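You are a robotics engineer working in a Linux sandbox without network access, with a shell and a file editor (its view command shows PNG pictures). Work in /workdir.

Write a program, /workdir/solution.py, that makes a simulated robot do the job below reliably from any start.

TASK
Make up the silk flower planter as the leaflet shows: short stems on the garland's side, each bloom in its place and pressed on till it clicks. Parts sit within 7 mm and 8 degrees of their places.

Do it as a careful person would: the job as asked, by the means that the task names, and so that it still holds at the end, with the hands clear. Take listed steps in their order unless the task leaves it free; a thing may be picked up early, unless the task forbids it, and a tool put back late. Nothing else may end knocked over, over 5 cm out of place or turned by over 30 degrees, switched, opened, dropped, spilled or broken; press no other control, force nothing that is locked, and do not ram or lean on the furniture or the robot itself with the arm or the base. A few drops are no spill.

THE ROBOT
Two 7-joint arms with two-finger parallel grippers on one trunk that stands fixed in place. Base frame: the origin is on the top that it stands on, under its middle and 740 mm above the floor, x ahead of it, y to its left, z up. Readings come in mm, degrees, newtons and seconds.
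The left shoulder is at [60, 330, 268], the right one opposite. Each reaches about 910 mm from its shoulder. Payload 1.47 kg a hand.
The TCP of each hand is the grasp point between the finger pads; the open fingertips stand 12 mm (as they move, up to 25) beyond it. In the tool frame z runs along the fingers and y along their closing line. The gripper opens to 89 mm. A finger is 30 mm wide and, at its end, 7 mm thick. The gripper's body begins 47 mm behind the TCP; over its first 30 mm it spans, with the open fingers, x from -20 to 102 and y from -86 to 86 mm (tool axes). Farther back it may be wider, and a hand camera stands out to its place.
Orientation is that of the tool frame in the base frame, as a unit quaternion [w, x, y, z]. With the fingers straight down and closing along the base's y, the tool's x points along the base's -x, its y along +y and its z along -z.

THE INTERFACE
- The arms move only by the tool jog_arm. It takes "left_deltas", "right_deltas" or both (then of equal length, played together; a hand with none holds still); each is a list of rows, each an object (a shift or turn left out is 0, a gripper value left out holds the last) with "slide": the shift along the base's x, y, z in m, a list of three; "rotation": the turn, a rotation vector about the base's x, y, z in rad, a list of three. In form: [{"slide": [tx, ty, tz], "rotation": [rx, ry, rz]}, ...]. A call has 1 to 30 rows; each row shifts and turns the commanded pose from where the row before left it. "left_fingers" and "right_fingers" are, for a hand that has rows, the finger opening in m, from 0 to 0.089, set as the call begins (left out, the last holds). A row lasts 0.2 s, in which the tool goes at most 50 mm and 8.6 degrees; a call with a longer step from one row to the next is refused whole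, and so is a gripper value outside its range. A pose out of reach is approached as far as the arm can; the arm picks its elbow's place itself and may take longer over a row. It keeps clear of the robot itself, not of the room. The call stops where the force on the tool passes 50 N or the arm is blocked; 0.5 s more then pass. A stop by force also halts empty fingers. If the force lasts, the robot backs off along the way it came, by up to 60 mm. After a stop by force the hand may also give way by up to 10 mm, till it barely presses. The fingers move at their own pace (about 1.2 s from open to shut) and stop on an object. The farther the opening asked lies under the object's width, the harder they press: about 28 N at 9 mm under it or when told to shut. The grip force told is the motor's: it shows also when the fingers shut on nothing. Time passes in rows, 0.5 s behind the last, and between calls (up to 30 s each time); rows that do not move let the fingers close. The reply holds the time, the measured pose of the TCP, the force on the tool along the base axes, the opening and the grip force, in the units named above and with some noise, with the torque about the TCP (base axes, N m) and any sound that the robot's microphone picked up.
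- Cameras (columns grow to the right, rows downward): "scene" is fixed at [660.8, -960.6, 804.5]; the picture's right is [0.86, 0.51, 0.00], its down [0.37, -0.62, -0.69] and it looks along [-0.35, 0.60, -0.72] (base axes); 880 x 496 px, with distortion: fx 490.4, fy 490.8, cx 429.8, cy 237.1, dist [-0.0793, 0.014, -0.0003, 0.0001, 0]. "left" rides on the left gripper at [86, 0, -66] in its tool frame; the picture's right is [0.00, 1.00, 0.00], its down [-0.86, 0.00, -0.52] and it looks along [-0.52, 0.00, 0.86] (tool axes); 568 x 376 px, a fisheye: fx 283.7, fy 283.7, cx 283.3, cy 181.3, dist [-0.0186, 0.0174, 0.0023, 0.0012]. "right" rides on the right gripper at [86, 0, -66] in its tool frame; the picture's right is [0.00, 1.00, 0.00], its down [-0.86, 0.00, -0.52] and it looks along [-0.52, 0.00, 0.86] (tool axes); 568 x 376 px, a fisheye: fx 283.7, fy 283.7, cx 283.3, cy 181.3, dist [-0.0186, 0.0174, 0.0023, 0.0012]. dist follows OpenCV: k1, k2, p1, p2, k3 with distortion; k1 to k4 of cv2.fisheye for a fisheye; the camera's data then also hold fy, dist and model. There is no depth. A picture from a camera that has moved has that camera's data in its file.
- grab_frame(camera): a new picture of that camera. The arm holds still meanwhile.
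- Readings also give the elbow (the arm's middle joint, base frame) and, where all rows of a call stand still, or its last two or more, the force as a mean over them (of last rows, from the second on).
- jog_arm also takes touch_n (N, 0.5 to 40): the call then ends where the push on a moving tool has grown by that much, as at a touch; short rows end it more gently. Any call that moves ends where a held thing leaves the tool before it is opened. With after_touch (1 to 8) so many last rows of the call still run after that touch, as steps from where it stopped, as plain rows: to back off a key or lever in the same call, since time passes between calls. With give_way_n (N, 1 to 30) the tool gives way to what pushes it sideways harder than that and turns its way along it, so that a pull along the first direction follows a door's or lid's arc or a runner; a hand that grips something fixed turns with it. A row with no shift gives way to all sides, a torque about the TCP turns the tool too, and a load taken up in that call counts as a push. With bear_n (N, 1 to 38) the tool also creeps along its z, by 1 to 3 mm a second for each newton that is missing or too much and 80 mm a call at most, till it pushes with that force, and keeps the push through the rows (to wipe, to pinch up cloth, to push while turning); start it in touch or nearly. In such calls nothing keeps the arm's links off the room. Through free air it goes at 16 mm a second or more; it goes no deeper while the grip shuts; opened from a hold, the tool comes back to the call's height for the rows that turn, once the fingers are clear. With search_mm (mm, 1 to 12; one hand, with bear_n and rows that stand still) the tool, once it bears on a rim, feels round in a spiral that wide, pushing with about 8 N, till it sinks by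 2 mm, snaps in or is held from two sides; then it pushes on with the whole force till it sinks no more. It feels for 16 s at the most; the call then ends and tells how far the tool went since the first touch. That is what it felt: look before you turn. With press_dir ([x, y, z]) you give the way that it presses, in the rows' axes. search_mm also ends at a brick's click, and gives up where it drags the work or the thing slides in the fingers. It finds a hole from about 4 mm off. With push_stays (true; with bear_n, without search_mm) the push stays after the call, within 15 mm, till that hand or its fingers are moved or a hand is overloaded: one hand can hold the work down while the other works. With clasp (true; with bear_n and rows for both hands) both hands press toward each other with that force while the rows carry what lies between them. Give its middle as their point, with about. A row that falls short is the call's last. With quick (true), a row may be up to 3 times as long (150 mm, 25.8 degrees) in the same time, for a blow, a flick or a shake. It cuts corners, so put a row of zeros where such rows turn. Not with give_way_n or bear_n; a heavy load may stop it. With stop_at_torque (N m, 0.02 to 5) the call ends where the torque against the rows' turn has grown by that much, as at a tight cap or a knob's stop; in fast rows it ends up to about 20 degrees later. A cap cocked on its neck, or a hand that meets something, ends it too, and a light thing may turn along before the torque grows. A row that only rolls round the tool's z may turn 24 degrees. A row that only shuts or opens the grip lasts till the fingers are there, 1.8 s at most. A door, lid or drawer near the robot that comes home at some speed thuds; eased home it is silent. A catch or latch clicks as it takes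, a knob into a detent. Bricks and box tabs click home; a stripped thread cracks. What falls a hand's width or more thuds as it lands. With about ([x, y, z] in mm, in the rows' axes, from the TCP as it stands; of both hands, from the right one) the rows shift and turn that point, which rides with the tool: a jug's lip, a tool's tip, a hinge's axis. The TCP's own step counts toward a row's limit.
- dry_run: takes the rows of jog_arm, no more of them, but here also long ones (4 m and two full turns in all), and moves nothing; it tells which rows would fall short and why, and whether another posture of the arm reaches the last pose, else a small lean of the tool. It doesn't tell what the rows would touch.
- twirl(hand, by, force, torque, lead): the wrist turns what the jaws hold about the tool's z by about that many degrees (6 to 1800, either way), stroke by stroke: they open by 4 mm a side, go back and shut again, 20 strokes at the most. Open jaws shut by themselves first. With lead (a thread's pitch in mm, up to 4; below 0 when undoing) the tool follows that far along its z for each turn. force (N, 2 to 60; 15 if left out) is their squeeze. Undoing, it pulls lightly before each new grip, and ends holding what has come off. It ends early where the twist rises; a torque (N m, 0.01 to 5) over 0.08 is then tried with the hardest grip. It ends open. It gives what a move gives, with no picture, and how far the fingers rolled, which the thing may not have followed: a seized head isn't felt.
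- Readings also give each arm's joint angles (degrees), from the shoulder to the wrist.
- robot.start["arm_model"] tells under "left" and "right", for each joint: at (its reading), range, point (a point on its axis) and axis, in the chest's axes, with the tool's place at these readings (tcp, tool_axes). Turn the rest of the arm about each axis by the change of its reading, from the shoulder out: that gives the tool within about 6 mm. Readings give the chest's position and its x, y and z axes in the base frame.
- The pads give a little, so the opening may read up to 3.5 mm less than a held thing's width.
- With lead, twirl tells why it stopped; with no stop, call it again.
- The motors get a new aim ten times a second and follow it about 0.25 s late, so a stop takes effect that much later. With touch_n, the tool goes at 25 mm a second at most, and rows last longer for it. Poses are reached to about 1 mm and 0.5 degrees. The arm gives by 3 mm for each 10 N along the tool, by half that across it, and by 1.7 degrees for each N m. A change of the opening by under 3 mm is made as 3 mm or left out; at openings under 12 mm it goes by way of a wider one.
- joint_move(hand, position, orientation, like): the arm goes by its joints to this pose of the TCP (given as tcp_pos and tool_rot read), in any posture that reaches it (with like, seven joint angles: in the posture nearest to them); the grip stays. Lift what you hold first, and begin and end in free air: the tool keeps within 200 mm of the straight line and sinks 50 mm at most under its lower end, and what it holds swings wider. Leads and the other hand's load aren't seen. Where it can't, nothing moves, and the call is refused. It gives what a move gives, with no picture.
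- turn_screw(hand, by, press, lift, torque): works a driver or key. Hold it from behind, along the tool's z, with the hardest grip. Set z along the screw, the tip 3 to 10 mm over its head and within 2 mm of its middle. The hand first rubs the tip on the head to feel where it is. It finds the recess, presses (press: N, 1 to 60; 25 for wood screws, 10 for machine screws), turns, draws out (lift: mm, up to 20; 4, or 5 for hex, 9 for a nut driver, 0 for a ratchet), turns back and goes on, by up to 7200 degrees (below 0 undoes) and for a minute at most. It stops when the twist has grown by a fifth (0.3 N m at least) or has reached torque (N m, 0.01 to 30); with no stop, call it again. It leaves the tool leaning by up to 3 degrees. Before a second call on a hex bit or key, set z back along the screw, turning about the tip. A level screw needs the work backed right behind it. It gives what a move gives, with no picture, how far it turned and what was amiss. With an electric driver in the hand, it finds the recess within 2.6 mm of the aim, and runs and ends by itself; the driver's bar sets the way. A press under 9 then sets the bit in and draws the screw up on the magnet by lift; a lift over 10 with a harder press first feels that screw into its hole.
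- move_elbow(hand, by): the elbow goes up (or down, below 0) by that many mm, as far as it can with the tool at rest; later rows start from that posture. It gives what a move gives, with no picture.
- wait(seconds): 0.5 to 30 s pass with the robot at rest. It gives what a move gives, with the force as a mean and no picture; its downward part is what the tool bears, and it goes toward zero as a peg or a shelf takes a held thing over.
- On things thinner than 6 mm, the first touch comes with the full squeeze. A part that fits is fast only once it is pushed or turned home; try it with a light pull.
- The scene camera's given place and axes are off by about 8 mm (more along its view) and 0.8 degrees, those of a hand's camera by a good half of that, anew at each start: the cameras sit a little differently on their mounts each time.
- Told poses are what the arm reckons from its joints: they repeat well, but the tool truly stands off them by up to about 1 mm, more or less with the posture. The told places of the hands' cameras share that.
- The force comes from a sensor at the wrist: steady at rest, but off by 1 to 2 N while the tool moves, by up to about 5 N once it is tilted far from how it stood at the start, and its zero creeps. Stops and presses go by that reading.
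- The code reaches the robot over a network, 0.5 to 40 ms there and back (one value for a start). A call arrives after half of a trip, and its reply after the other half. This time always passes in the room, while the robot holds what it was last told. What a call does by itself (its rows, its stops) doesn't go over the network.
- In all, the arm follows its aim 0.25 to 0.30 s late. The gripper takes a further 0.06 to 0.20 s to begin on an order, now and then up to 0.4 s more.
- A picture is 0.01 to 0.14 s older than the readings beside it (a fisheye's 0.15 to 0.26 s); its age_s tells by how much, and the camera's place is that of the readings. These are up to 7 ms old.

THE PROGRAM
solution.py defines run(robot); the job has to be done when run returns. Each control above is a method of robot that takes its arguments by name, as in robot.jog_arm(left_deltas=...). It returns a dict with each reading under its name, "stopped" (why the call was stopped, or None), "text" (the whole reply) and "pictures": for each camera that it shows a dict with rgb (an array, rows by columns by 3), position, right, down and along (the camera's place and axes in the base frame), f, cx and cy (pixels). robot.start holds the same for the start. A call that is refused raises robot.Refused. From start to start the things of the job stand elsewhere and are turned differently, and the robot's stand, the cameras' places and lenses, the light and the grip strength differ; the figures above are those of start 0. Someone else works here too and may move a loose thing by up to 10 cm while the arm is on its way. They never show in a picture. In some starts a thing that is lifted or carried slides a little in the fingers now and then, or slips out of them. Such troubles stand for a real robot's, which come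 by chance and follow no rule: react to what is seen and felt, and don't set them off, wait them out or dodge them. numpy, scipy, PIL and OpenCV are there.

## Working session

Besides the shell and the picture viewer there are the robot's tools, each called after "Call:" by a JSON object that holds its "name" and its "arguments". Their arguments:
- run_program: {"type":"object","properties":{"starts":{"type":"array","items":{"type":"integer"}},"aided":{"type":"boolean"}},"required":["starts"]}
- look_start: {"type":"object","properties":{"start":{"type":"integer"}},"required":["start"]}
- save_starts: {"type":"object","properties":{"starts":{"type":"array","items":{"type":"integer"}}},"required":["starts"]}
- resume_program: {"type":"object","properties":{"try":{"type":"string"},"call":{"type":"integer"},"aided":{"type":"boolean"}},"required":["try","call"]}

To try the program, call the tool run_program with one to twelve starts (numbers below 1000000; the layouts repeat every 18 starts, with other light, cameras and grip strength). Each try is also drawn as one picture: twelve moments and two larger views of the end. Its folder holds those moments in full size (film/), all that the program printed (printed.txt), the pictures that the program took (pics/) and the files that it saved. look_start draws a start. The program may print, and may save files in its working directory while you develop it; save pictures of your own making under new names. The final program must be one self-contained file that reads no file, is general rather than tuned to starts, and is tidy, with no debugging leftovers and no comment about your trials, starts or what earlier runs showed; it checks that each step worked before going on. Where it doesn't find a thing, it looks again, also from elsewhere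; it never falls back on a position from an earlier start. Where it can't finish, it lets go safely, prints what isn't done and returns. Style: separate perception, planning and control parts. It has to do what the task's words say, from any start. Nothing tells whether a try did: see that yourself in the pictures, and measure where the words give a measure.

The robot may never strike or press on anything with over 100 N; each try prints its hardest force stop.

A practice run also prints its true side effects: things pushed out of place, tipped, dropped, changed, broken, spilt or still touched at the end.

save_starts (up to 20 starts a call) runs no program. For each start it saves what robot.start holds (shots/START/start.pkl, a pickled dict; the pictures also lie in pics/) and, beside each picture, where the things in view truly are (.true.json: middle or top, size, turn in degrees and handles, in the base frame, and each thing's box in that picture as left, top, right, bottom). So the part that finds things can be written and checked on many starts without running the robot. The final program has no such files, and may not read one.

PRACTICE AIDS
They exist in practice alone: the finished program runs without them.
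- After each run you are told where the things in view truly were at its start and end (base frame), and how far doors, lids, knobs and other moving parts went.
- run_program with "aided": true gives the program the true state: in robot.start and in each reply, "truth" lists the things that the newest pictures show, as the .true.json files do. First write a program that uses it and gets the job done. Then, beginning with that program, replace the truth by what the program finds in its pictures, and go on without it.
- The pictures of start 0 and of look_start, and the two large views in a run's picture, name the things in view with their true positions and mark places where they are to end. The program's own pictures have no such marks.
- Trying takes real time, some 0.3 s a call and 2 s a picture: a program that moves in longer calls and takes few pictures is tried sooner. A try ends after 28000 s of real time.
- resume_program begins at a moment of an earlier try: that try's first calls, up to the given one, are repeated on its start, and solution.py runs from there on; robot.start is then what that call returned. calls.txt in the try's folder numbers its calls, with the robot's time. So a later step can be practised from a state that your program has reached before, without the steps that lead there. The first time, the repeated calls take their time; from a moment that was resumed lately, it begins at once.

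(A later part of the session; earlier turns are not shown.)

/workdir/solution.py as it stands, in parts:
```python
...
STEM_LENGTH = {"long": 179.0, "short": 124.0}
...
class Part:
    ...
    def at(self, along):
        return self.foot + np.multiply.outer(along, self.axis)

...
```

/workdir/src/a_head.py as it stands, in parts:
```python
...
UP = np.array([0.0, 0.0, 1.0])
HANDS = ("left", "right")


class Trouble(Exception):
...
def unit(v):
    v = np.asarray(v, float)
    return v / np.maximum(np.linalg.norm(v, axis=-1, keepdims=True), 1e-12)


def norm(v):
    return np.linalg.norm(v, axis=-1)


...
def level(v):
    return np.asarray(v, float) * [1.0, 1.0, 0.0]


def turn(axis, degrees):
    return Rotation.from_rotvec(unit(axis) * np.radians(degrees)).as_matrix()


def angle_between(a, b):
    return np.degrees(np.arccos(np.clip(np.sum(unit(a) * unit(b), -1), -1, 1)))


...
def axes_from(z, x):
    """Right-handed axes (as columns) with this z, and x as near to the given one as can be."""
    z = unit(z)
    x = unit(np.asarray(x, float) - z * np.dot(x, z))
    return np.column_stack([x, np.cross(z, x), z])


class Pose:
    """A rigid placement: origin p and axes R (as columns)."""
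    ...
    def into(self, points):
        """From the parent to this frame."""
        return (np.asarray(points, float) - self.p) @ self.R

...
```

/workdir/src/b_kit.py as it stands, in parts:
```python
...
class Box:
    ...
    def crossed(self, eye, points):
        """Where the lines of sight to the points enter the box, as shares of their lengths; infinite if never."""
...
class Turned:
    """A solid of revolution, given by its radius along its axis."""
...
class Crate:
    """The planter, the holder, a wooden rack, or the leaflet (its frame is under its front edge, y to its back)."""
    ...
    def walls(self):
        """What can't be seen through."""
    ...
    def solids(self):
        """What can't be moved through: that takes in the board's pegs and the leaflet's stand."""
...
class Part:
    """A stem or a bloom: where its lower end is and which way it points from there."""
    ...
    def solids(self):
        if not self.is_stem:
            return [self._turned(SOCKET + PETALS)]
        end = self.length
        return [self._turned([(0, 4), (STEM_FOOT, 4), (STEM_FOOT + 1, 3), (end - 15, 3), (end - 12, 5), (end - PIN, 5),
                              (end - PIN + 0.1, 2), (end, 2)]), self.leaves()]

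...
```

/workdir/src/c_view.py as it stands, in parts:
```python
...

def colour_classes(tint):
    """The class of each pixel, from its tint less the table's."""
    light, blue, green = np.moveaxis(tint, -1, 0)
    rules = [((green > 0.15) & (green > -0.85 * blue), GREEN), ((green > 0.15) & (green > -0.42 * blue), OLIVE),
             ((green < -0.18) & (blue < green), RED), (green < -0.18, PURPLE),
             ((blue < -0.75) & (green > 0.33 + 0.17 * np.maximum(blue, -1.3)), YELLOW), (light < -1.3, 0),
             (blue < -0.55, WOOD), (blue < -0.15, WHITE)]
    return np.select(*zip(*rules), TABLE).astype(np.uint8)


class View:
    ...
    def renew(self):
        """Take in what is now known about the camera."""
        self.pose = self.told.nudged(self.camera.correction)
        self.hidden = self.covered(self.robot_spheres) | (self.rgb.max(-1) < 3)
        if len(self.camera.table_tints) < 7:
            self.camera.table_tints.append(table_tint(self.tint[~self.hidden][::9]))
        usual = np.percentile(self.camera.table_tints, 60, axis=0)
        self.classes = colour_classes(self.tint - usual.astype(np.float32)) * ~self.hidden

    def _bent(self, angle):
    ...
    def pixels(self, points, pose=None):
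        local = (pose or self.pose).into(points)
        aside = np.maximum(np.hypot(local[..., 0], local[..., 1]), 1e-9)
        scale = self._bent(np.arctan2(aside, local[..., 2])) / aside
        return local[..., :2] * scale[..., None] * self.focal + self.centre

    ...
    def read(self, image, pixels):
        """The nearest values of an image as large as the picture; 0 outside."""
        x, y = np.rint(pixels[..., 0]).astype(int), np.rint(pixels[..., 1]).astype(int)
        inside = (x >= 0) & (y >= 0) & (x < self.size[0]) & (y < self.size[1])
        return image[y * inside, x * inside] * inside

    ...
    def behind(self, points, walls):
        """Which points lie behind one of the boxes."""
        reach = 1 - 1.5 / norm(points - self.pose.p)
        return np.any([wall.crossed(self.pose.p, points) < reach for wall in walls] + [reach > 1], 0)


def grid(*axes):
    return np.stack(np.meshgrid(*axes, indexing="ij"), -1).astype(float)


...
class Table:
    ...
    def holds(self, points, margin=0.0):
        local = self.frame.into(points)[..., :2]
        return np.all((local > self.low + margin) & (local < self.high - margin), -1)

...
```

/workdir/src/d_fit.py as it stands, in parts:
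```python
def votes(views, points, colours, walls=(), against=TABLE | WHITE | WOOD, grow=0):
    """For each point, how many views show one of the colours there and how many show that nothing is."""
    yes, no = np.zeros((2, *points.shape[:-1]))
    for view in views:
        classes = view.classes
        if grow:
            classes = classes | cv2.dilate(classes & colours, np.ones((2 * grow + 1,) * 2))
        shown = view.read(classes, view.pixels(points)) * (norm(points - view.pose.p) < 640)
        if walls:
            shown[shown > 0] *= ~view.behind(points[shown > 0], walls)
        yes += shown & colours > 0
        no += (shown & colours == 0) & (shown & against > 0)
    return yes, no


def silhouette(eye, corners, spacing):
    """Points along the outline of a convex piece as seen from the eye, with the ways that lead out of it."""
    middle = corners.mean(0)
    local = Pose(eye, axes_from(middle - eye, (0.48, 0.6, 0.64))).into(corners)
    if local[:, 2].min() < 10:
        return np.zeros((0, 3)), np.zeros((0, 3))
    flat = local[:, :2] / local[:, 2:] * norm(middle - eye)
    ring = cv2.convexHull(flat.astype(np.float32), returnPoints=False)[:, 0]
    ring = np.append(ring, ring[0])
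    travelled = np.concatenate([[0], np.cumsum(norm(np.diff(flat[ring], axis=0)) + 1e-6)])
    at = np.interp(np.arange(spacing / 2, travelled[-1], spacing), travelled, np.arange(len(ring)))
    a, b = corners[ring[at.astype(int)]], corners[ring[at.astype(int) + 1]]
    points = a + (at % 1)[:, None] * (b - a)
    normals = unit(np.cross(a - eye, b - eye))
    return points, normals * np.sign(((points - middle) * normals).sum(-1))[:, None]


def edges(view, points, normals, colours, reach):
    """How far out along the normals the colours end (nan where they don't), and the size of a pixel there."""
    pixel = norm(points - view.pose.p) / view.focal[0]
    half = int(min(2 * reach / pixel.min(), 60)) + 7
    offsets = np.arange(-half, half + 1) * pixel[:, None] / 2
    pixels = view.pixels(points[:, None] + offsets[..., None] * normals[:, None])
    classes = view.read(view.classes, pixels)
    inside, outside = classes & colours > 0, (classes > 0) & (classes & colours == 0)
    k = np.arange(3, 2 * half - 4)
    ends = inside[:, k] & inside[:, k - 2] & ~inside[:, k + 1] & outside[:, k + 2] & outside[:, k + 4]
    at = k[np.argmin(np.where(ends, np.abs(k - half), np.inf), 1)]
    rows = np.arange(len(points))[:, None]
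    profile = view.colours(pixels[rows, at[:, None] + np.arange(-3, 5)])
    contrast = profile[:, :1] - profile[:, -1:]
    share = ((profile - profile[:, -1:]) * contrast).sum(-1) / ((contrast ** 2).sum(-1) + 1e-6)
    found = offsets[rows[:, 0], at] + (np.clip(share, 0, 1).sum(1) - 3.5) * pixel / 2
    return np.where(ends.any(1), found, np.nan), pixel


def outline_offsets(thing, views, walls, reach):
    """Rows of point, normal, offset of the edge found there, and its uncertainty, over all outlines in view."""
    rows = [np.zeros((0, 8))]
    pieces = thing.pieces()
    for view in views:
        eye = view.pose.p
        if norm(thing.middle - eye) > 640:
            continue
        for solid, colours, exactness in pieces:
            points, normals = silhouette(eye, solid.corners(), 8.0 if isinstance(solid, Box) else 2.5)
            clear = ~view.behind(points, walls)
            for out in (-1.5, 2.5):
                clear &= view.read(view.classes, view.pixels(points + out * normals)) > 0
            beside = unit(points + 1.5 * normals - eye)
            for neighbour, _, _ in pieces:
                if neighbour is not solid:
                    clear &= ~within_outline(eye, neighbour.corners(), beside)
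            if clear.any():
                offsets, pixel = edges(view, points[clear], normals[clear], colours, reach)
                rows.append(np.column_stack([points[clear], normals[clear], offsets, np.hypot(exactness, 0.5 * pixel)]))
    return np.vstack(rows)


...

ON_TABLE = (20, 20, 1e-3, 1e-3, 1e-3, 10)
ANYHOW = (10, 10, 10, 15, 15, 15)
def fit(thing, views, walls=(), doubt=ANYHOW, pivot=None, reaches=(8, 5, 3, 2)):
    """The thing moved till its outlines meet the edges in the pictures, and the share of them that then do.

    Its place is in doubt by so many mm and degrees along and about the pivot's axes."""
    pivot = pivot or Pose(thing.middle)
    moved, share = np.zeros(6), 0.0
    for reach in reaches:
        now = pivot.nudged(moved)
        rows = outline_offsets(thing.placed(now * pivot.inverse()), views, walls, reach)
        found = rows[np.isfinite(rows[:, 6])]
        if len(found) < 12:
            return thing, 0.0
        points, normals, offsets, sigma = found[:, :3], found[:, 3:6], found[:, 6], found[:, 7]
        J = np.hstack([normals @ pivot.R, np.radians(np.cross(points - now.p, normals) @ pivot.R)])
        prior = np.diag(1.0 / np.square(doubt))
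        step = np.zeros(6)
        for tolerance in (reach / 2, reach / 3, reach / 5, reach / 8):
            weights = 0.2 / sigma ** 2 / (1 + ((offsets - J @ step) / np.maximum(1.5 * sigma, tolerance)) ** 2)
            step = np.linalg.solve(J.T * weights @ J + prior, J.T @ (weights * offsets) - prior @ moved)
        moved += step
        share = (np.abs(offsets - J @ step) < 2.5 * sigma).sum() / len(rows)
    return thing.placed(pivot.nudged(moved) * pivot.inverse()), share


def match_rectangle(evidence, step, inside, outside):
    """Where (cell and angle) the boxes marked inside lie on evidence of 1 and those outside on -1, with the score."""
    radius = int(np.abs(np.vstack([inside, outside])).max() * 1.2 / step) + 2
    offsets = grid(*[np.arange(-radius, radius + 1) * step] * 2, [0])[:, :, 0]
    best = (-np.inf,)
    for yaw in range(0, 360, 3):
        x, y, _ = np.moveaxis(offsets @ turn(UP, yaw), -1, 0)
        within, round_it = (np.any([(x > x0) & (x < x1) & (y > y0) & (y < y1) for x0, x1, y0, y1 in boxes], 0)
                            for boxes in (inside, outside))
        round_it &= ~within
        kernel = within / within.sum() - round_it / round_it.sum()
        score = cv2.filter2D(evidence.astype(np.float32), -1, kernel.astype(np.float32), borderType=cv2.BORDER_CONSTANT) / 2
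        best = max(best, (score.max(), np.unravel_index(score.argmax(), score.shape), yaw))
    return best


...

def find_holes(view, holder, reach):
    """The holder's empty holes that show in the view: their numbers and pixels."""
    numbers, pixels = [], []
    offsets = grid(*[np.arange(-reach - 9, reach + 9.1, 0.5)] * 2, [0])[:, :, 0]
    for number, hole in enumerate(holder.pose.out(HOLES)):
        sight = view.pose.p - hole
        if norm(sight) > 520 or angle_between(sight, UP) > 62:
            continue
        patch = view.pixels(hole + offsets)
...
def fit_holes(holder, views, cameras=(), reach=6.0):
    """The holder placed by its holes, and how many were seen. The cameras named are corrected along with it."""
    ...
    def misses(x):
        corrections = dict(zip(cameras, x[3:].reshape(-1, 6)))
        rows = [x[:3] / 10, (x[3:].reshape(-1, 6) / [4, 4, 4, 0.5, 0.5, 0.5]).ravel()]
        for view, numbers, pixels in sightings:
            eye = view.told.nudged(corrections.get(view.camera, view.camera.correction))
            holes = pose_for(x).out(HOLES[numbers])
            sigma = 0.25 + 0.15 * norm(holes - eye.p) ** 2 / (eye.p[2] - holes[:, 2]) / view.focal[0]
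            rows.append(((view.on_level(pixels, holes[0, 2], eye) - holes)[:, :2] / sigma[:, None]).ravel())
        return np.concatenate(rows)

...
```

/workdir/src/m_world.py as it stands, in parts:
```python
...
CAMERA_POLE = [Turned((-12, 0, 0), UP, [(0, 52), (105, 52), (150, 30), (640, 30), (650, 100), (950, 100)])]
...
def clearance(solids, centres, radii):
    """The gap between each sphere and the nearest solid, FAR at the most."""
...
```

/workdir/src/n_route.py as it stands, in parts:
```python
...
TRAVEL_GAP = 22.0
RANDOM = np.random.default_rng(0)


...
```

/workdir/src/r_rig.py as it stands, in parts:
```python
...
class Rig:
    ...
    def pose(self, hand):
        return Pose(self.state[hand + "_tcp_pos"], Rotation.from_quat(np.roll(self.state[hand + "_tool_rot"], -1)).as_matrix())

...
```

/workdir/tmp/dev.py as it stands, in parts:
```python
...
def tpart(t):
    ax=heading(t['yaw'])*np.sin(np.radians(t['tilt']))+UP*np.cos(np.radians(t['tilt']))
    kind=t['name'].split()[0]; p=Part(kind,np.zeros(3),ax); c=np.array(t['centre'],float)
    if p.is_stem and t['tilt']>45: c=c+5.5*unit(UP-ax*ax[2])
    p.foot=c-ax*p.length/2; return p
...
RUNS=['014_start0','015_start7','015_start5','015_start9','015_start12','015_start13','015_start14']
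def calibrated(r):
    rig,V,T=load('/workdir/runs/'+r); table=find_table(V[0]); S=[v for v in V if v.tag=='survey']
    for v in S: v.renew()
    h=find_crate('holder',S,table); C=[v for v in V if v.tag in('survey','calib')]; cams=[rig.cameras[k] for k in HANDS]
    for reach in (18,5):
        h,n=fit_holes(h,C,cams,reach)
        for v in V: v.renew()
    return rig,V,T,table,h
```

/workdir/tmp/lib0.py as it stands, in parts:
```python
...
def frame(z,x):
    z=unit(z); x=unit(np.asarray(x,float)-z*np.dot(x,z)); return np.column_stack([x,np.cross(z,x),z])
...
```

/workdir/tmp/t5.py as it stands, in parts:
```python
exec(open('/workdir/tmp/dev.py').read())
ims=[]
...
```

View /workdir/tmp/a.png

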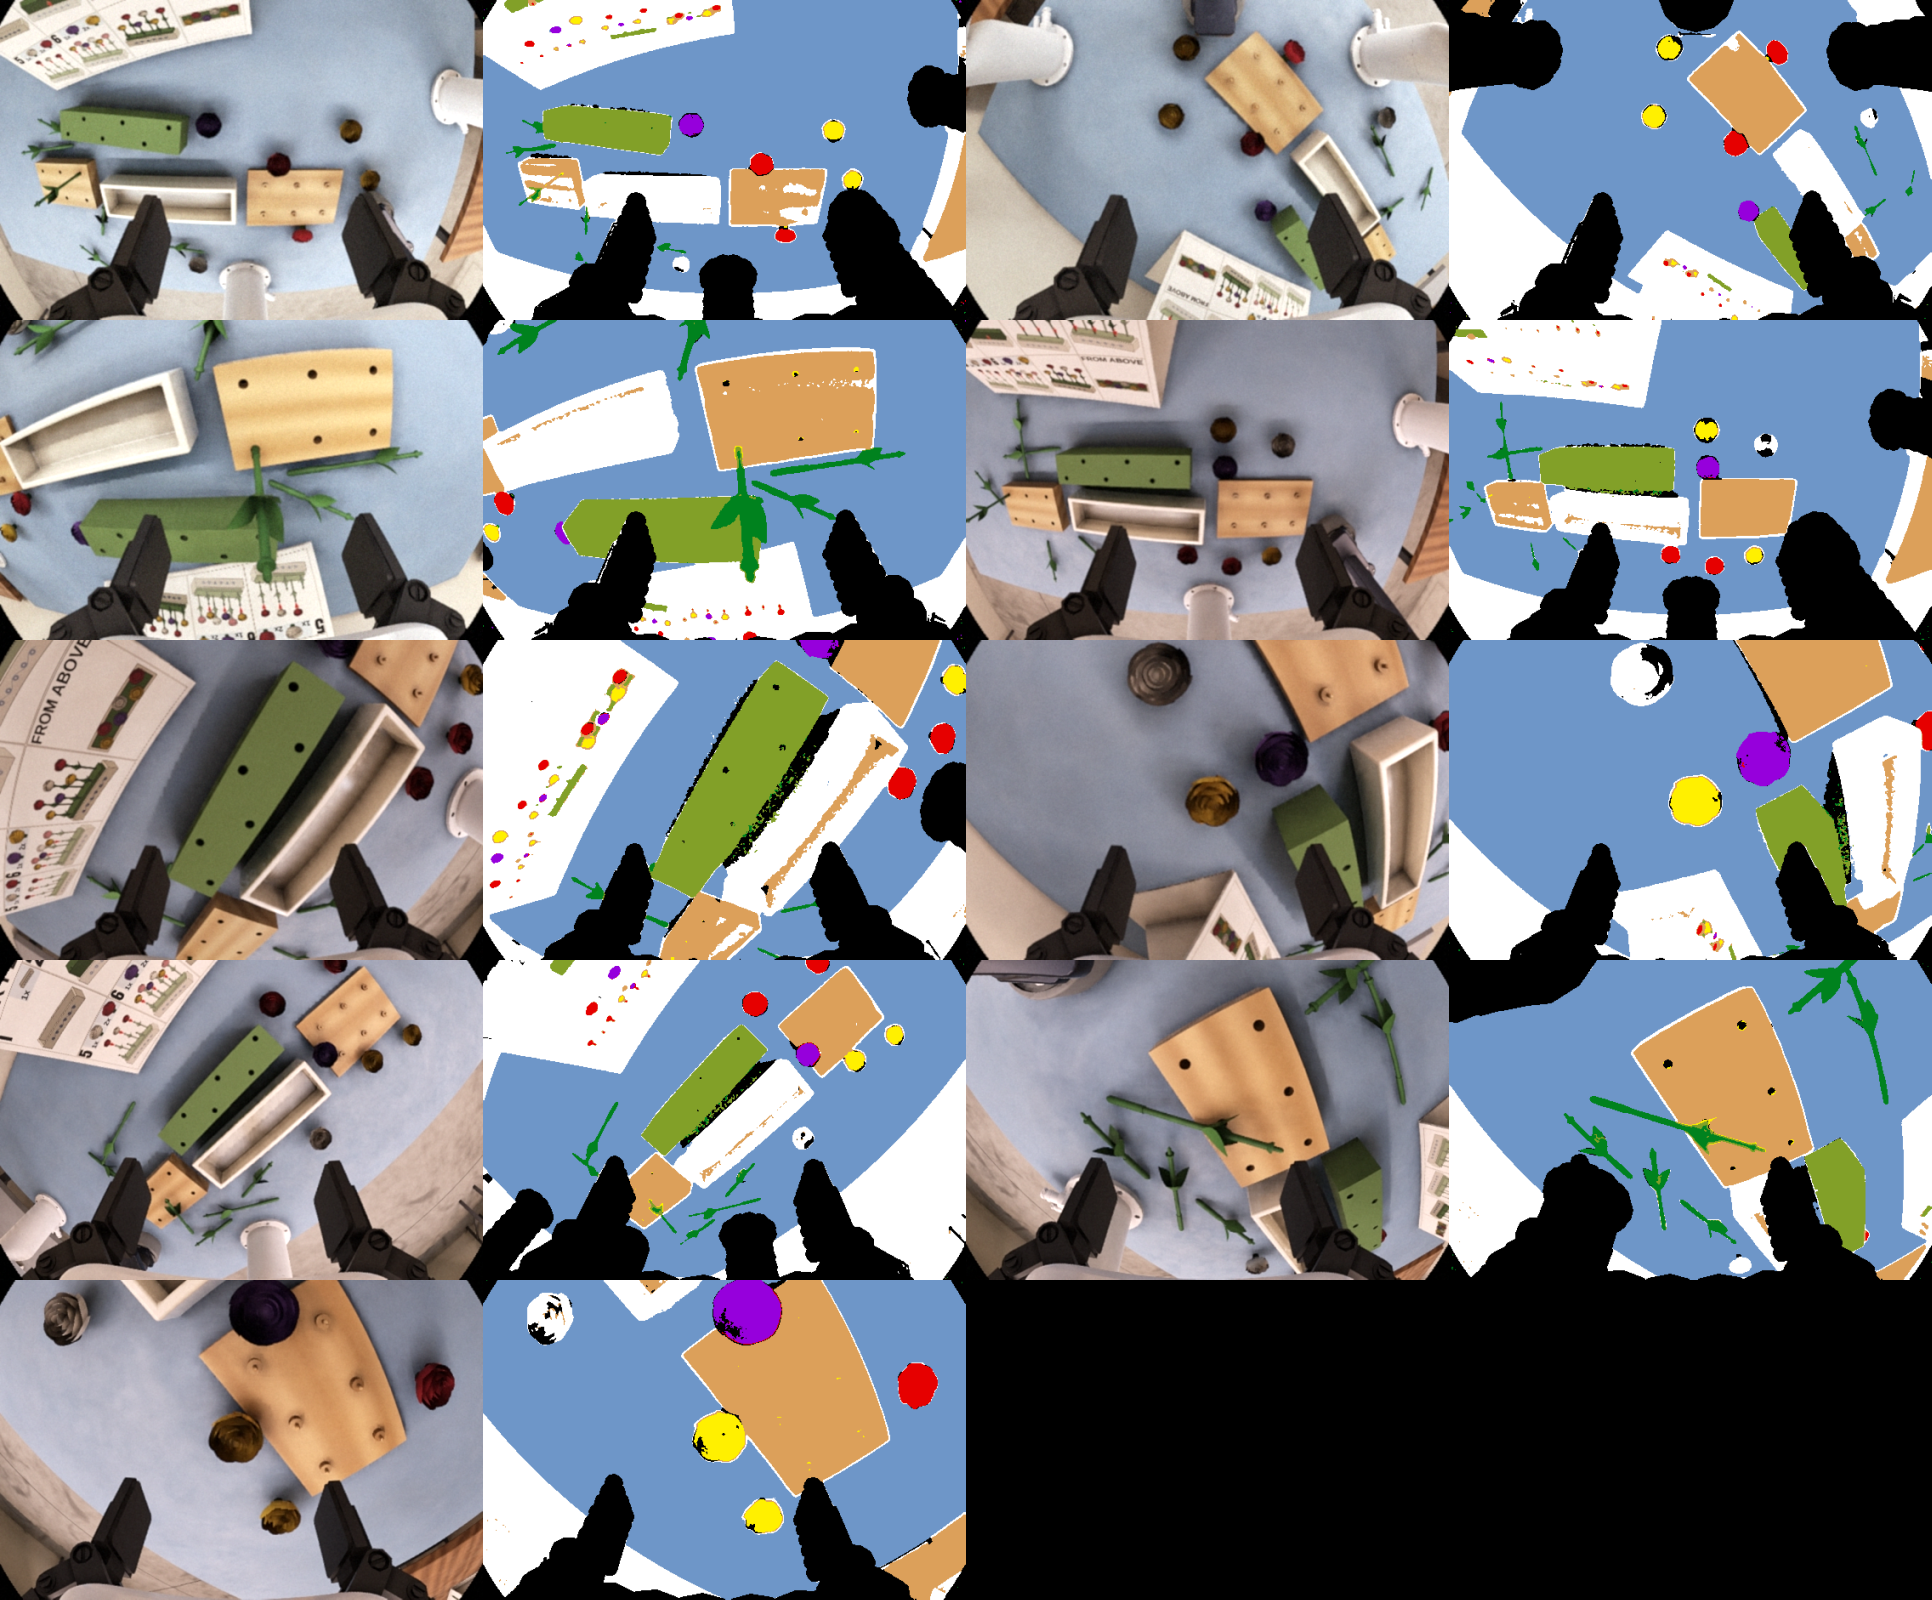

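```bash
cd /workdir; python - <<'EOF'
p='/workdir/src/c_view.py'; s=open(p).read()
s=s.replace('''YELLOW), (light < -1.3, 0),
             (blue < -0.55, WOOD), (blue < -0.15, WHITE)]''','''YELLOW),
             (light < np.where(near_robot, -1.1, -1.8), 0),
             (blue < -0.57 + 0.35 * np.clip(light, -0.3, 0.35), WOOD), (blue < -0.15, WHITE)]''')
s=s.replace("def colour_classes(tint):","def colour_classes(tint, near_robot):")
s=s.replace('''        self.classes = colour_classes(self.tint - usual.astype(np.float32)) * ~self.hidden
''','''        near_robot = cv2.dilate(self.hidden.astype(np.uint8), np.ones((41, 41))) > 0
        self.classes = colour_classes(self.tint - usual.astype(np.float32), near_robot) * ~self.hidden
''')
open(p,'w').write(s)

p='/workdir/src/d_fit.py'; s=open(p).read()
a=s.index('def votes'); b=s.index('def silhouette')
s='''RANGE = 640.0
BACKGROUND = TABLE | WHITE | WOOD


def shown(views, points, walls=(), grow=0):
    """The colour classes that each view shows at the points, and within so many pixels of them."""
    table = np.zeros((len(views), *points.shape[:-1]), np.uint8)
    for row, view in zip(table, views):
        classes = view.classes
        for axis in (0, 1):
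            classes = np.bitwise_or.reduce([np.roll(classes, by, axis) for by in range(-grow, grow + 1)])
        row[...] = view.read(classes * (view.classes > 0), view.pixels(points)) * (norm(points - view.pose.p) < RANGE)
        if walls:
            row[row > 0] *= ~view.behind(points[row > 0], walls)
    return table


def votes(classes, colours, against=BACKGROUND):
    """For each point, how many views show one of the colours there and how many show that it isn't."""
    return (classes & colours > 0).sum(0), ((classes & colours == 0) & (classes & against > 0)).sum(0)


'''+s[b:]
s=s.replace("> 640:","> RANGE:")
a=s.index('def match_rectangle'); b=s.index('def find_holes')
s=s[:a]+'''def rectangle_matches(evidence, step, inside, outside, yaws):
    """The best places (score, cell, yaw) for a rectangle on evidence of 1 with its rim on evidence of -1."""
    radius = int(np.abs(outside).max() * 1.25 / step) + 2
    offsets = grid(*[np.arange(-radius, radius + 1) * step] * 2, [0])[:, :, 0]
    scores = []
    for yaw in yaws:
        x, y, _ = np.moveaxis(offsets @ turn(UP, yaw), -1, 0)
        within, rim = ((x > x0) & (x < x1) & (y > y0) & (y < y1) for x0, x1, y0, y1 in (inside, outside))
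        kernel = within / within.sum() - (rim & ~within) / (rim & ~within).sum()
        scores.append(cv2.filter2D(evidence, -1, kernel / 2, borderType=cv2.BORDER_CONSTANT))
    best = np.max(scores, 0)
    peaks = np.argwhere((best == ndimage.maximum_filter(best, 17)) & (best > 0.4))
    return sorted(((best[i, j], (i, j), yaws[np.argmax([score[i, j] for score in scores])]) for i, j in peaks), reverse=True)[:3]


def find_crate(kind, views, table, walls=(), floor=0.0):
    """A crate, by its outline in the views laid together at the height of its top; None if it isn't seen."""
    if kind == "leaflet":
        height, x, yaws = 0.0, LEAFLET[0] / 2, range(-90, 90, 3)
        inside, outside = (-x, x, 0, 60), (-x - 25, x + 25, -25, 60)
    else:
        height, x, y, yaws = floor + SIZES[kind][2], SIZES[kind][0] / 2, SIZES[kind][1] / 2, range(0, 180, 3)
        inside, outside = (-x, x, -y, y), (-x - 14, x + 14, -y - 14, y + 14)
    cells = table.points(5.0, [height])[:, :, 0]
    colours, against = {"planter": (WHITE, TABLE), "holder": (OLIVE, BACKGROUND), "leaflet": (255 ^ TABLE, TABLE)}.get(
        kind, (WOOD, BACKGROUND))
    yes, no = votes(shown(views, cells, walls), colours, against)
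    found = []
    for score, cell, yaw in rectangle_matches((yes - 3 * no) / np.maximum(yes + 3 * no, 1), 5.0, inside, outside, yaws):
        crate = Crate(kind, Pose(level(cells[cell]) + floor * UP, table.frame.R @ turn(UP, yaw)))
        crate, share = fit(crate, views, walls, ON_TABLE, reaches=(12, 6, 3))
        found.append((score + share, crate))
    worth, crate = max(found, key=lambda pair: pair[0], default=(0, None))
    return crate if worth > 0.95 else None


'''+s[b:]
s=s.replace("[4, 4, 4, 0.5, 0.5, 0.5]","[4, 4, 8, 0.5, 0.5, 0.5]")
open(p,'w').write(s)
EOF
cat > src/e_find.py <<'EOF'
class Hull:
    """The space over the table that no view shows to be empty, colour by colour, apart from what is known."""
    COARSE, FINE = 9.0, 3.0

    def __init__(self, views, table, crates, known):
        self.views, self.table = views, table
        self.walls = [wall for crate in crates for wall in crate.walls()]
        self.pale = [crate.box for crate in crates if crate.kind in ("planter", "leaflet")]
        self.solids = [solid for thing in crates + known for solid in thing.solids()]
        cells = table.points(self.COARSE, np.arange(self.COARSE / 2, 200, self.COARSE)).reshape(-1, 3)
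        self.cells = cells[table.holds(cells, 10)]
        self.classes = shown(views, self.cells, grow=4)

    def _kept(self, points, colours, grow):
        classes = shown(self.views, points, self.walls, grow)
        if colours == WHITE:
            for row, view in zip(classes, self.views):
                eye = view.pose.p
                ground = eye + (points - eye) * (eye[2] / np.maximum(eye[2] - points[:, 2:], 1))
                pale = [np.isfinite(box.crossed(eye, points)) for box in self.pale] + [~self.table.holds(ground, 25)]
                row[np.any(pale, 0) & (row & WHITE > 0)] = 0
        yes, no = votes(classes, colours)
        return points[(yes >= 2) & (yes >= 4 * no + 1)]

    def points(self, colours):
        yes, no = votes(self.classes, colours, TABLE)
        cells = self.cells[(yes >= 2) & (yes > 2 * no)]
        cells = self._kept(cells[clearance(self.solids, cells, 0.0) > -2], colours, 4)
        points = (cells[:, None] + self.FINE * grid(*[(-1, 0, 1)] * 3).reshape(-1, 3) @ self.table.frame.R.T).reshape(-1, 3)
        return self._kept(points[clearance(self.solids, points, 0.0) > 2.5], colours, 0)


def longest_line(points):
    """A point on, and the way of, the longest unbroken straight row of the points, and that row's points."""
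    a = points[RANDOM.integers(len(points), size=4000)]
    b = points[RANDOM.integers(len(points), size=4000)]
    pairs = np.flatnonzero((norm(a - b) > 30) & (norm(a - b) < 170))[:700]
    best = (0, None)
    for start, way in zip(a[pairs], unit(b - a)[pairs]):
        along = (points - start) @ way
        close = (norm(points - start - along[:, None] * way) < 3.5) & (np.abs(along) < 190)
        filled = np.bincount(((along[close] + 190) / 5).astype(int), minlength=77)
        gains = np.cumsum(np.where(filled > 0, 1 + 0.03 * np.minimum(filled, 6), -0.8))
        end = np.argmax(gains - np.minimum.accumulate(gains))
        begin = np.argmin(gains[:end + 1])
        if gains[end] - gains[begin] > best[0]:
            best = gains[end] - gains[begin], close & (along + 190 > 5 * begin + 5) & (along + 190 < 5 * end + 5)
    return points[best[1]] if best[0] > 11 else None


def stems_on_line(row, points, views, walls):
    """For each way along the row, the stem whose length and leaves suit the pictures best, with its worth."""
    middle = row.mean(0)
    line = np.linalg.svd(row - middle, full_matrices=False)[2][0]
    along = np.arange(-200.0, 200.0)
    for way in (line, -line):
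        spots = middle + along[:, None] * way
        yes, no = votes(shown(views, spots, walls, grow=1), GREEN | OLIVE)
        evidence = np.where(spots[:, 2] < -3, -3, (yes - 2 * no) / np.maximum(yes + 2 * no, 2))
        offsets = points - middle
        aside = norm(offsets - (offsets @ way)[:, None] * way)
        leafy = np.histogram((offsets @ way)[(aside > 7) & (aside < 22)], np.append(along, 200))[0]
        options = []
        for kind, length in STEM_LENGTH.items():
            feet = np.arange(int(202 - length), 199)
            sums, leaves = np.cumsum(evidence), np.cumsum(leafy)
            ends = feet + int(length)
            worth = (sums[ends] - sums[feet]) / 124 + 0.15 * np.minimum((leaves[ends - 38] - leaves[ends - 64]) / 40, 1)
            options.append((worth.max(), Part(kind, spots[feet[np.argmax(worth)]], way)))
        yield max(options, key=lambda pair: pair[0])


def find_stems(hull):
    points, stems = hull.points(GREEN), []
    for _ in range(9):
        row = longest_line(points) if len(points) > 20 else None
        if row is None:
            break
        options = []
        for worth, stem in stems_on_line(row, points, hull.views, hull.walls):
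            stem, share = fit(stem, hull.views, hull.walls, reaches=(6, 4, 2))
            options.append((worth + share, share, stem))
        worth, share, stem = max(options, key=lambda option: option[0])
        stem.dbg = [(round(o[0], 2), round(o[1], 2), o[2].kind) for o in options]
        points = points[cdist(points, row).min(1) > 2]
        if share > 0.35 and worth > 1.0:
            stems.append(stem)
            points = points[clearance(stem.solids(), points, 0.0) > 4]
    return stems


def find_blooms(hull, kind):
    """The blooms of one colour, taken as upright for now."""
    points, blooms = hull.points(COLOURS[kind]), []
    for _ in range(4):
        if len(points) < 250:
            break
        tries = points[RANDOM.integers(len(points), size=200)]
        middle = tries[np.argmax((cdist(tries, points) < 20).sum(1))]
        for _ in range(4):
            middle = points[norm(points - middle) < 26].mean(0)
        bloom, share = fit(Part(kind, middle - 27 * UP, UP), hull.views, hull.walls, (10, 10, 15, 1e-3, 1e-3, 1e-3))
        bloom.dbg = (round(share, 2), (norm(points - middle) < 26).sum())
        if share > 0.4 and all(norm(bloom.middle - seen.middle) > 30 for seen in blooms):
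            blooms.append(bloom)
        points = points[norm(points - middle) > 30]
    return blooms


EOF
python - <<'EOF'
p='/workdir/src/n_route.py'; s=open(p).read()
s=s.replace("RANDOM = np.random.default_rng(0)\n",""); open(p,'w').write(s)
p='/workdir/src/a_head.py'; s=open(p).read()
s=s.replace('HANDS = ("left", "right")\n','HANDS = ("left", "right")\nRANDOM = np.random.default_rng(0)\n'); open(p,'w').write(s)
p='/workdir/tmp/dev.py'; s=open(p).read()
s=s.replace("h=find_crate('holder',S,table); C=[v for v in V if v.tag in('survey','calib')]; cams=[rig.cameras[k] for k in HANDS]","h=find_crate('holder',S,table); C=[v for v in V if v.tag in('survey','calib')]")
s=s.replace("        h,n=fit_holes(h,C,cams,reach)\n","        for cam in [rig.cameras[k] for k in HANDS if k!=V[1].cam]+[V[1].camera]: h,n=fit_holes(h,[v for v in C if v.camera is cam],[cam],reach)\n")
s+='''
def report(found,T,name):
    left=[t for t in T if t['name'].endswith(name)]; seen=[]
    for t in left:
        if all(norm(np.array(t['centre'])-u['centre'])>3 for u in seen): seen.append(t)
    for p in found:
        c=p.at(p.length/2); t=min(seen,key=lambda t:norm(c-tpart(t).at(tpart(t).length/2))) if seen else None
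        if t is None or norm(c-t['centre'])>25: print('    EXTRA',p.kind,c,getattr(p,'dbg','')); continue
        q=tpart(t); seen.remove(t); e=c-q.at(q.length/2); a=angle_between(p.axis,q.axis)
        bad=(p.is_stem and (p.kind!=q.kind or a>4)) or norm(e)>6
        print('    BAD' if bad else '    ok ',p.kind,q.kind,'tilt',t['tilt'],e.round(1),round(a,1),getattr(p,'dbg',''))
    for t in seen: print('    MISSED',t['name'],t['centre'],t['tilt'])
'''
open(p,'w').write(s)
EOF
cat > tmp/t6.py <<'EOF'
exec(open('/workdir/tmp/dev.py').read())
for r in sys.argv[1:] or RUNS:
    rig,V,T,table,h=calibrated(r); C=[v for v in V if v.tag in('survey','calib')]; t=time.time()
    crates=[h]
    for k in ('leaflet','planter','block','board'):
        c=find_crate(k,C,table,[w for x in crates for w in x.walls()])
        if c is None: print('  no',k)
        else: crates.append(c)
    t1=time.time(); H=Hull(C,table,crates,[]); t2=time.time()
    stems=find_stems(H); t3=time.time(); blooms=[b for k in ('red','white','yellow','purple') for b in find_blooms(H,k)]
    print(r,[(c.kind,c.pose.p[:2].round().tolist()) for c in crates],np.diff([t,t1,t2,t3,time.time()]))
    report(stems,T,'stem'); report(blooms,T,'bloom')
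EOF
python tmp/t6.py
```

```text
014_start0 [('holder', [440.0, -216.0]), ('leaflet', [483.0, -77.0]), ('planter', [323.0, -424.0]), ('block', [201.0, -101.0]), ('board', [569.0, -469.0])] [2.07 0.57 5.82 3.61]
    ok  long long tilt 83 [-0.1  1.2 -2.3] 0.7 [(np.float64(2.46), np.float64(0.86), 'long'), (np.float64(2.21), np.float64(0.73), 'long')]
    ok  long long tilt 83 [-0.1  0.6 -1.4] 0.9 [(np.float64(2.49), np.float64(0.9), 'long'), (np.float64(2.21), np.float64(0.76), 'long')]
    ok  long long tilt 83 [ 0.4  0.7 -1.5] 0.8 [(np.float64(2.44), np.float64(0.88), 'long'), (np.float64(2.16), np.float64(0.74), 'long')]
    ok  short short tilt 78 [ 0.5  1.2 -0.9] 0.8 [(np.float64(1.92), np.float64(0.81), 'short'), (np.float64(1.77), np.float64(0.66), 'short')]
    ok  short short tilt 78 [-0.3  1.3 -1.1] 0.6 [(np.float64(1.83), np.float64(0.75), 'short'), (np.float64(2.02), np.float64(0.88), 'short')]
    ok  short short tilt 0 [-3.4  3.4 -0.8] 0.2 [(np.float64(1.5), np.float64(0.62), 'short'), (np.float64(1.32), np.float64(0.48), 'short')]
    EXTRA long [216.29  61.51  14.18] [(np.float64(2.14), np.float64(0.87), 'long'), (np.float64(1.98), np.float64(0.73), 'long')]
    ok  red silk tilt 0 [-0.4  1.1 -1.3] 0.0 (np.float64(0.88), np.int64(1613))
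    ok  red silk tilt 0 [-1.   1.5 -0.7] 0.0 (np.float64(0.91), np.int64(1657))
    ok  white silk tilt 0 [ 0.3  0.8 -0.5] 0.0 (np.float64(0.87), np.int64(1800))
    EXTRA white [ 180.17 -131.09   11.48] (np.float64(0.8), np.int64(86))
    ok  yellow silk tilt 0 [ 0.3  0.7 -1.5] 0.0 (np.float64(0.91), np.int64(1624))
    ok  yellow silk tilt 0 [-0.3  1.4 -0.9] 0.0 (np.float64(0.85), np.int64(1305))
    ok  purple silk tilt 0 [-0.2  0.8 -1.1] 0.0 (np.float64(0.87), np.int64(1703))
015_start7 [('holder', [381.0, 44.0]), ('leaflet', [575.0, 118.0]), ('planter', [340.0, 268.0]), ('block', [535.0, 434.0]), ('board', [166.0, 67.0])] [1.96 0.53 5.53 3.73]
    ok  long long tilt 83 [ 0.5 -1.3 -1.8] 0.3 [(np.float64(2.22), np.float64(0.64), 'long'), (np.float64(2.41), np.float64(0.83), 'long')]
    ok  long long tilt 83 [ 0.3 -0.7 -1.8] 0.5 [(np.float64(2.11), np.float64(0.67), 'long'), (np.float64(2.43), np.float64(0.85), 'long')]
    ok  long long tilt 83 [ 1.7 -0.3 -3. ] 0.8 [(np.float64(2.0), np.float64(0.61), 'long'), (np.float64(2.28), np.float64(0.75), 'long')]
    ok  short short tilt 78 [ 0.4  0.2 -2.3] 0.9 [(np.float64(1.89), np.float64(0.76), 'short'), (np.float64(1.78), np.float64(0.65), 'short')]
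    ok  short short tilt 78 [-0.2 -1.8 -1.2] 1.1 [(np.float64(1.98), np.float64(0.85), 'short'), (np.float64(1.88), np.float64(0.75), 'short')]
    ok  short short tilt 78 [ 0.3 -1.4 -1.3] 1.2 [(np.float64(1.73), np.float64(0.78), 'short'), (np.float64(1.56), np.float64(0.65), 'short')]
    EXTRA short [390.22 178.79  11.9 ] [(np.float64(1.3), np.float64(0.58), 'short'), (np.float64(1.4), np.float64(0.68), 'short')]
    EXTRA short [675.04 281.3   15.92] [(np.float64(1.22), np.float64(0.83), 'short'), (np.float64(0.84), np.float64(0.46), 'short')]
    ok  red silk tilt 0 [ 0.6 -0.7 -1.3] 0.0 (np.float64(0.82), np.int64(1554))
    ok  red silk tilt 0 [ 0.6 -1.  -1.2] 0.0 (np.float64(0.84), np.int64(1669))
    ok  white silk tilt 0 [ 0.1 -0.2 -1.6] 0.0 (np.float64(0.83), np.int64(1635))
    EXTRA white [ -16.01 -328.49   23.32] (np.float64(0.47), np.int64(260))
    ok  yellow silk tilt 0 [-0.8  0.  -2.6] 0.0 (np.float64(0.75), np.int64(1125))
    ok  yellow silk tilt 0 [-1.3  0.2 -1.5] 0.0 (np.float64(0.62), np.int64(1162))
    ok  purple silk tilt 0 [ 0.4 -0.8 -0.8] 0.0 (np.float64(0.72), np.int64(1573))Traceback (most recent call last):
  File "/workdir/tmp/t6.py", line 3, in <module>
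    rig,V,T,table,h=calibrated(r); C=[v for v in V if v.tag in('survey','calib')]; t=time.time()
                    ~~~~~~~~~~^^^
  File "<string>", line 35, in calibrated
  File "/workdir/src/d_fit.py", line 188, in fit_holes
    sightings = [(view, *find_holes(view, holder, reach)) for view in views]
                         ~~~~~~~~~~^^^^^^^^^^^^^^^^^^^^^
  File "/workdir/src/d_fit.py", line 159, in find_holes
    for number, hole in enumerate(holder.pose.out(HOLES)):
                                  ^^^^^^^^^^^
AttributeError: 'NoneType' object has no attribute 'pose'
```

```bash
cd /workdir; python - <<'EOF'
p='/workdir/src/d_fit.py'; s=open(p).read()
a=s.index('def silhouette'); b=s.index('def edges')
s=s[:a]+'''def silhouette(eye, pieces, spacing):
    """Points along the joint outline of convex pieces (each given by its corners) as seen from the eye,
    the ways that lead out of it there, and the number of each point's piece."""
    middle = np.vstack(pieces).mean(0)
    frame = Pose(eye, axes_from(middle - eye, (0.48, 0.6, 0.64)))
    if min(frame.into(corners)[:, 2].min() for corners in pieces) < 10:
        return np.zeros((0, 3)), np.zeros((0, 3)), np.zeros(0, int)

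    def flattened(points):
        local = frame.into(points)
        return local[:, :2] / local[:, 2:] * norm(middle - eye)

    rows, rims = [], []
    for number, corners in enumerate(pieces):
        flat = flattened(corners)
        ring = cv2.convexHull(flat.astype(np.float32), returnPoints=False)[:, 0]
        ring = np.append(ring, ring[0])
        travelled = np.concatenate([[0], np.cumsum(norm(np.diff(flat[ring], axis=0)) + 1e-6)])
        at = np.interp(np.arange(spacing / 2, travelled[-1], spacing), travelled, np.arange(len(ring)))
        a, b = corners[ring[at.astype(int)]], corners[ring[at.astype(int) + 1]]
        rows.append(np.column_stack([a + (at % 1)[:, None] * (b - a), b - a, np.full(len(at), number)]))
        rims.append(flat[ring])
    rows = np.vstack(rows)
    points, numbers = rows[:, :3], rows[:, 6].astype(int)
    normals = unit(np.cross(rows[:, 3:6], points - eye))
    beside, outer = flattened(points + 1.5 * normals), np.ones(len(points), bool)
    for rim in rims:
        run, offset = np.diff(rim, axis=0), beside[:, None] - rim[:-1]
        outer &= np.any(run[:, 0] * offset[..., 1] < run[:, 1] * offset[..., 0], 1)
    return points[outer], normals[outer], numbers[outer]


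'''+s[b:]
s=s.replace("inside, outside = classes & colours > 0, (classes > 0) & (classes & colours == 0)","inside = classes & colours[:, None] > 0\n    outside = (classes > 0) & ~inside")
a=s.index('def outline_offsets'); b=s.index('ON_TABLE =')
s=s[:a]+'''def outline_offsets(thing, views, walls, reach):
    """Rows of point, normal, offset of the edge found there, and its uncertainty, over all outlines in view."""
    solids, colours, exactness = zip(*thing.pieces())
    pieces, colours, exactness = [solid.corners() for solid in solids], np.array(colours), np.array(exactness)
    probes = np.vstack([corners[::max(len(corners) // 8, 1)] for corners in pieces] + [thing.middle])
    rows = [np.zeros((0, 8))]
    for view in views:
        if norm(thing.middle - view.pose.p) > RANGE or not view.read(view.classes, view.pixels(probes)).any():
            continue
        points, normals, numbers = silhouette(view.pose.p, pieces, 8.0 if isinstance(thing, Crate) else 2.5)
        clear = ~view.behind(points, walls)
        for out in (-1.5, 2.5):
            clear &= view.read(view.classes, view.pixels(points + out * normals)) > 0
        if clear.any():
            points, normals, numbers = points[clear], normals[clear], numbers[clear]
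            offsets, pixel = edges(view, points, normals, colours[numbers], reach)
            rows.append(np.column_stack([points, normals, offsets, np.hypot(exactness[numbers], 0.5 * pixel)]))
    return np.vstack(rows)


'''+s[b:]
s=s.replace("2.5 * sigma).sum() / len(rows)","2.5 * sigma).sum() / (len(rows) + 10)")
s=s.replace("def find_crate(kind, views, table, walls=(), floor=0.0):","def find_crate(kind, views, table, walls=(), floor=0.0, least=0.95):").replace("if worth > 0.95 else","if worth > least else")
open(p,'w').write(s)
p='/workdir/src/e_find.py'; s=open(p).read()
s=s.replace("def __init__(self, views, table, crates, known):","def __init__(self, views, table, crates, known):").replace("self.solids = [solid for thing in crates + known for solid in thing.solids()]","self.solids = [solid for crate in crates for solid in crate.solids()] + known")
s=s.replace('''        if share > 0.35 and worth > 1.0:
''','''        taken = clearance([solid for seen in stems for solid in seen.solids()], stem.at(np.arange(0, stem.length, 4)), 0.0)
        if share > 0.35 and worth > 1.0 and (taken < 3).mean() < 0.45:
''')
s=s.replace("        if share > 0.4 and all(","        if share > 0.4 and (norm(points - bloom.middle) < 24).sum() > 350 and all(")
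s=s.replace("[(round(o[0], 2), round(o[1], 2), o[2].kind) for o in options]","np.array([o[:2] for o in options]).ravel()")
open(p,'w').write(s)
p='/workdir/tmp/dev.py'; s=open(p).read()
s=s.replace("h=find_crate('holder',S,table);","h=find_crate('holder',S,table,least=0.5);")
open(p,'w').write(s)
p='/workdir/tmp/t6.py'; s=open(p).read()
s=s.replace("Hull(C,table,crates,[])","Hull(C,table,crates,CAMERA_POLE+[Turned(level(a.shoulder),UP,[(0,75),(300,75)]) for a in rig.arms.values()])")
open(p,'w').write(s)
EOF
python tmp/t6.py | sed 's/np.float64//g; s/np.int64//g' | grep -v "ok  \(red\|yel\|pur\)"
```

```text
014_start0 [('holder', [440.0, -216.0]), ('leaflet', [483.0, -77.0]), ('planter', [323.0, -424.0]), ('block', [201.0, -101.0]), ('board', [569.0, -469.0])] [2.29 0.59 2.26 3.21]
    ok  long long tilt 83 [-0.2  1.3 -2.3] 0.7 [2.44 0.85 2.2  0.71]
    ok  long long tilt 83 [-0.2  0.8 -1.4] 0.9 [2.48 0.89 2.2  0.76]
    ok  long long tilt 83 [ 0.4  0.7 -1.5] 0.8 [2.43 0.87 2.14 0.72]
    ok  short short tilt 78 [ 0.5  1.2 -0.9] 0.8 [1.91 0.8  1.76 0.65]
    ok  short short tilt 78 [-0.3  1.3 -1.1] 0.6 [1.82 0.74 2.01 0.88]
    ok  short short tilt 0 [-3.3  3.4 -0.8] 0.3 [1.18 0.45 1.39 0.62]
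    ok  white silk tilt 0 [ 0.3  0.8 -0.6] 0.0 ((0.87), (1800))
015_start7 [('holder', [381.0, 44.0]), ('leaflet', [575.0, 118.0]), ('planter', [340.0, 268.0]), ('block', [535.0, 434.0]), ('board', [166.0, 67.0])] [2.11 0.53 2.01 3.13]
    ok  long long tilt 83 [ 0.6 -1.3 -1.8] 0.3 [2.22 0.64 2.41 0.83]
    ok  long long tilt 83 [ 0.3 -0.7 -1.8] 0.5 [2.11 0.67 2.42 0.85]
    ok  long long tilt 83 [ 1.7 -0.3 -3. ] 0.7 [2.   0.62 2.29 0.76]
    ok  short short tilt 78 [ 0.4  0.2 -2.2] 0.9 [1.87 0.74 1.76 0.64]
    ok  short short tilt 78 [-0.  -2.1 -1.3] 0.9 [1.97 0.85 1.83 0.71]
    ok  short short tilt 78 [ 0.3 -1.3 -1.4] 1.2 [1.71 0.76 1.55 0.64]
    ok  white silk tilt 0 [ 0.1 -0.2 -1.6] 0.0 ((0.81), (1635))
  no block
015_start5 [('holder', [497.0, 220.0]), ('leaflet', [561.0, 112.0]), ('planter', [340.0, 268.0]), ('board', [157.0, 95.0])] [2.02 0.59 2.23 4.13]
    ok  long long tilt 83 [ 0.7 -0.2 -1.6] 0.4 [2.24 0.65 2.45 0.85]
    ok  long long tilt 83 [ 0.8 -1.1 -2.1] 0.8 [2.31 0.83 2.07 0.72]
    ok  short short tilt 78 [ 0.9 -0.9 -1.3] 0.4 [1.74 0.61 1.95 0.82]
    ok  short short tilt 78 [ 0.7  0.1 -1.7] 0.7 [1.84 0.75 1.69 0.66]
    ok  short short tilt 78 [ 0.3 -0.1 -2.2] 1.2 [1.64 0.64 1.71 0.71]
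    EXTRA short [513.29 367.58 120.95] [1.47 0.5  1.36 0.39]
    MISSED long stem [510.0, 365.0, 94.0] 0
    BAD red silk tilt 51 [-1.   1.4 -8.2] 51.0 ((0.68), (1370))
    ok  white silk tilt 0 [ 0.7 -1.  -1.6] 0.0 ((0.76), (1565))
015_start9 [('holder', [477.0, -245.0]), ('leaflet', [553.0, -97.0]), ('planter', [279.0, -349.0]), ('block', [179.0, -85.0]), ('board', [585.0, -505.0])] [1.82 0.48 2.33 3.15]
    BAD long long tilt 86 [ 2.9  2.4 -4.6] 87.8 [2.17 0.61 2.27 0.71]
    BAD long long tilt 91 [ 4.9  1.7 -3.5] 90.0 [2.11 0.59 2.26 0.71]
    ok  long long tilt 83 [ 2.   0.2 -2.6] 0.5 [2.36 0.89 2.1  0.75]
    ok  short short tilt 78 [ 2.1 -1.2 -1. ] 0.8 [1.76 0.73 1.65 0.64]
    ok  short short tilt 0 [-1.9  2.6 -1.7] 0.3 [0.9  0.32 1.   0.38]
    ok  short short tilt 0 [-1.8  1.9 -0.9] 0.2 [0.95 0.41 1.1  0.5 ]
    ok  white silk tilt 0 [ 1.1 -0.9 -0.8] 0.0 ((0.81), (1667))
015_start12 [('holder', [424.0, 188.0]), ('leaflet', [618.0, 185.0]), ('planter', [342.0, 251.0]), ('block', [534.0, 435.0]), ('board', [165.0, 66.0])] [1.9  0.5  1.96 3.98]
    BAD long long tilt 93 [-3.9 -3.8 -4. ] 91.1 [2.34 0.78 2.25 0.69]
    BAD long long tilt 86 [-4.2  1.4 -3.9] 87.8 [2.   0.58 2.32 0.76]
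    ok  short short tilt 78 [ 0.2 -1.3 -1.5] 0.9 [1.73 0.65 1.85 0.74]
    ok  short short tilt 78 [-1.7 -1.  -0.7] 0.6 [1.72 0.74 1.56 0.64]
    ok  short short tilt 78 [-1.8  0.6 -1.1] 1.0 [1.66 0.68 1.81 0.8 ]
    EXTRA short [599.74 455.41 120.65] [1.17 0.45 1.3  0.57]
    MISSED long stem [597.0, 453.0, 94.0] 0
    ok  white silk tilt 0 [-1.  -0.2 -1.2] 0.0 ((0.88), (1731))
015_start13 [('holder', [434.0, -226.0]), ('leaflet', [632.0, -194.0]), ('planter', [369.0, -297.0]), ('block', [202.0, -103.0]), ('board', [569.0, -471.0])] [2.12 0.59 1.8  3.77]
    BAD long long tilt 86 [-1.  -3.4 -4.3] 87.8 [2.12 0.67 2.43 0.83]
    BAD long long tilt 86 [ 4.2  1.3 -3.8] 87.2 [2.13 0.73 2.39 0.84]
    BAD long long tilt 69 [ 0.6 -0.  -9.6] 125.3 [2.24 0.73 2.01 0.63]
    BAD short short tilt 83 [-2.1  1.4 -3.7] 85.1 [1.88 0.76 1.73 0.64]
    ok  short short tilt 78 [ 0.6  0.3 -0.8] 0.7 [1.8  0.78 1.68 0.68]
    ok  short short tilt 78 [ 0.2  0.4 -1.4] 0.7 [1.54 0.59 1.7  0.71]
    ok  white silk tilt 0 [ 0.6 -0.4 -1. ] 0.0 ((0.88), (1624))
015_start14 [('holder', [383.0, -105.0]), ('leaflet', [476.0, -31.0]), ('planter', [389.0, -307.0]), ('block', [201.0, -103.0]), ('board', [568.0, -470.0])] [2.   0.54 2.01 3.37]
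    ok  long long tilt 83 [-1.4 -0.7 -1.6] 0.6 [2.18 0.77 2.46 0.89]
    ok  long long tilt 83 [-0.2  0.2 -1.5] 1.0 [2.1  0.65 2.44 0.87]
    BAD long long tilt 86 [-3.5 -0.5 -4.2] 86.9 [2.04 0.69 2.28 0.8 ]
    BAD short short tilt 83 [-14.9  18.9  -5.9] 84.8 [1.6  0.45 1.49 0.39]
    BAD short short tilt 83 [ 1.9 -1.5 -3.4] 84.7 [1.68 0.67 1.9  0.78]
    BAD short short tilt 83 [-1.9 -2.5 -2.9] 84.8 [1.73 0.65 1.85 0.78]
    ok  white silk tilt 0 [-0.6 -0.  -1.3] 0.0 ((0.78), (1701))
```

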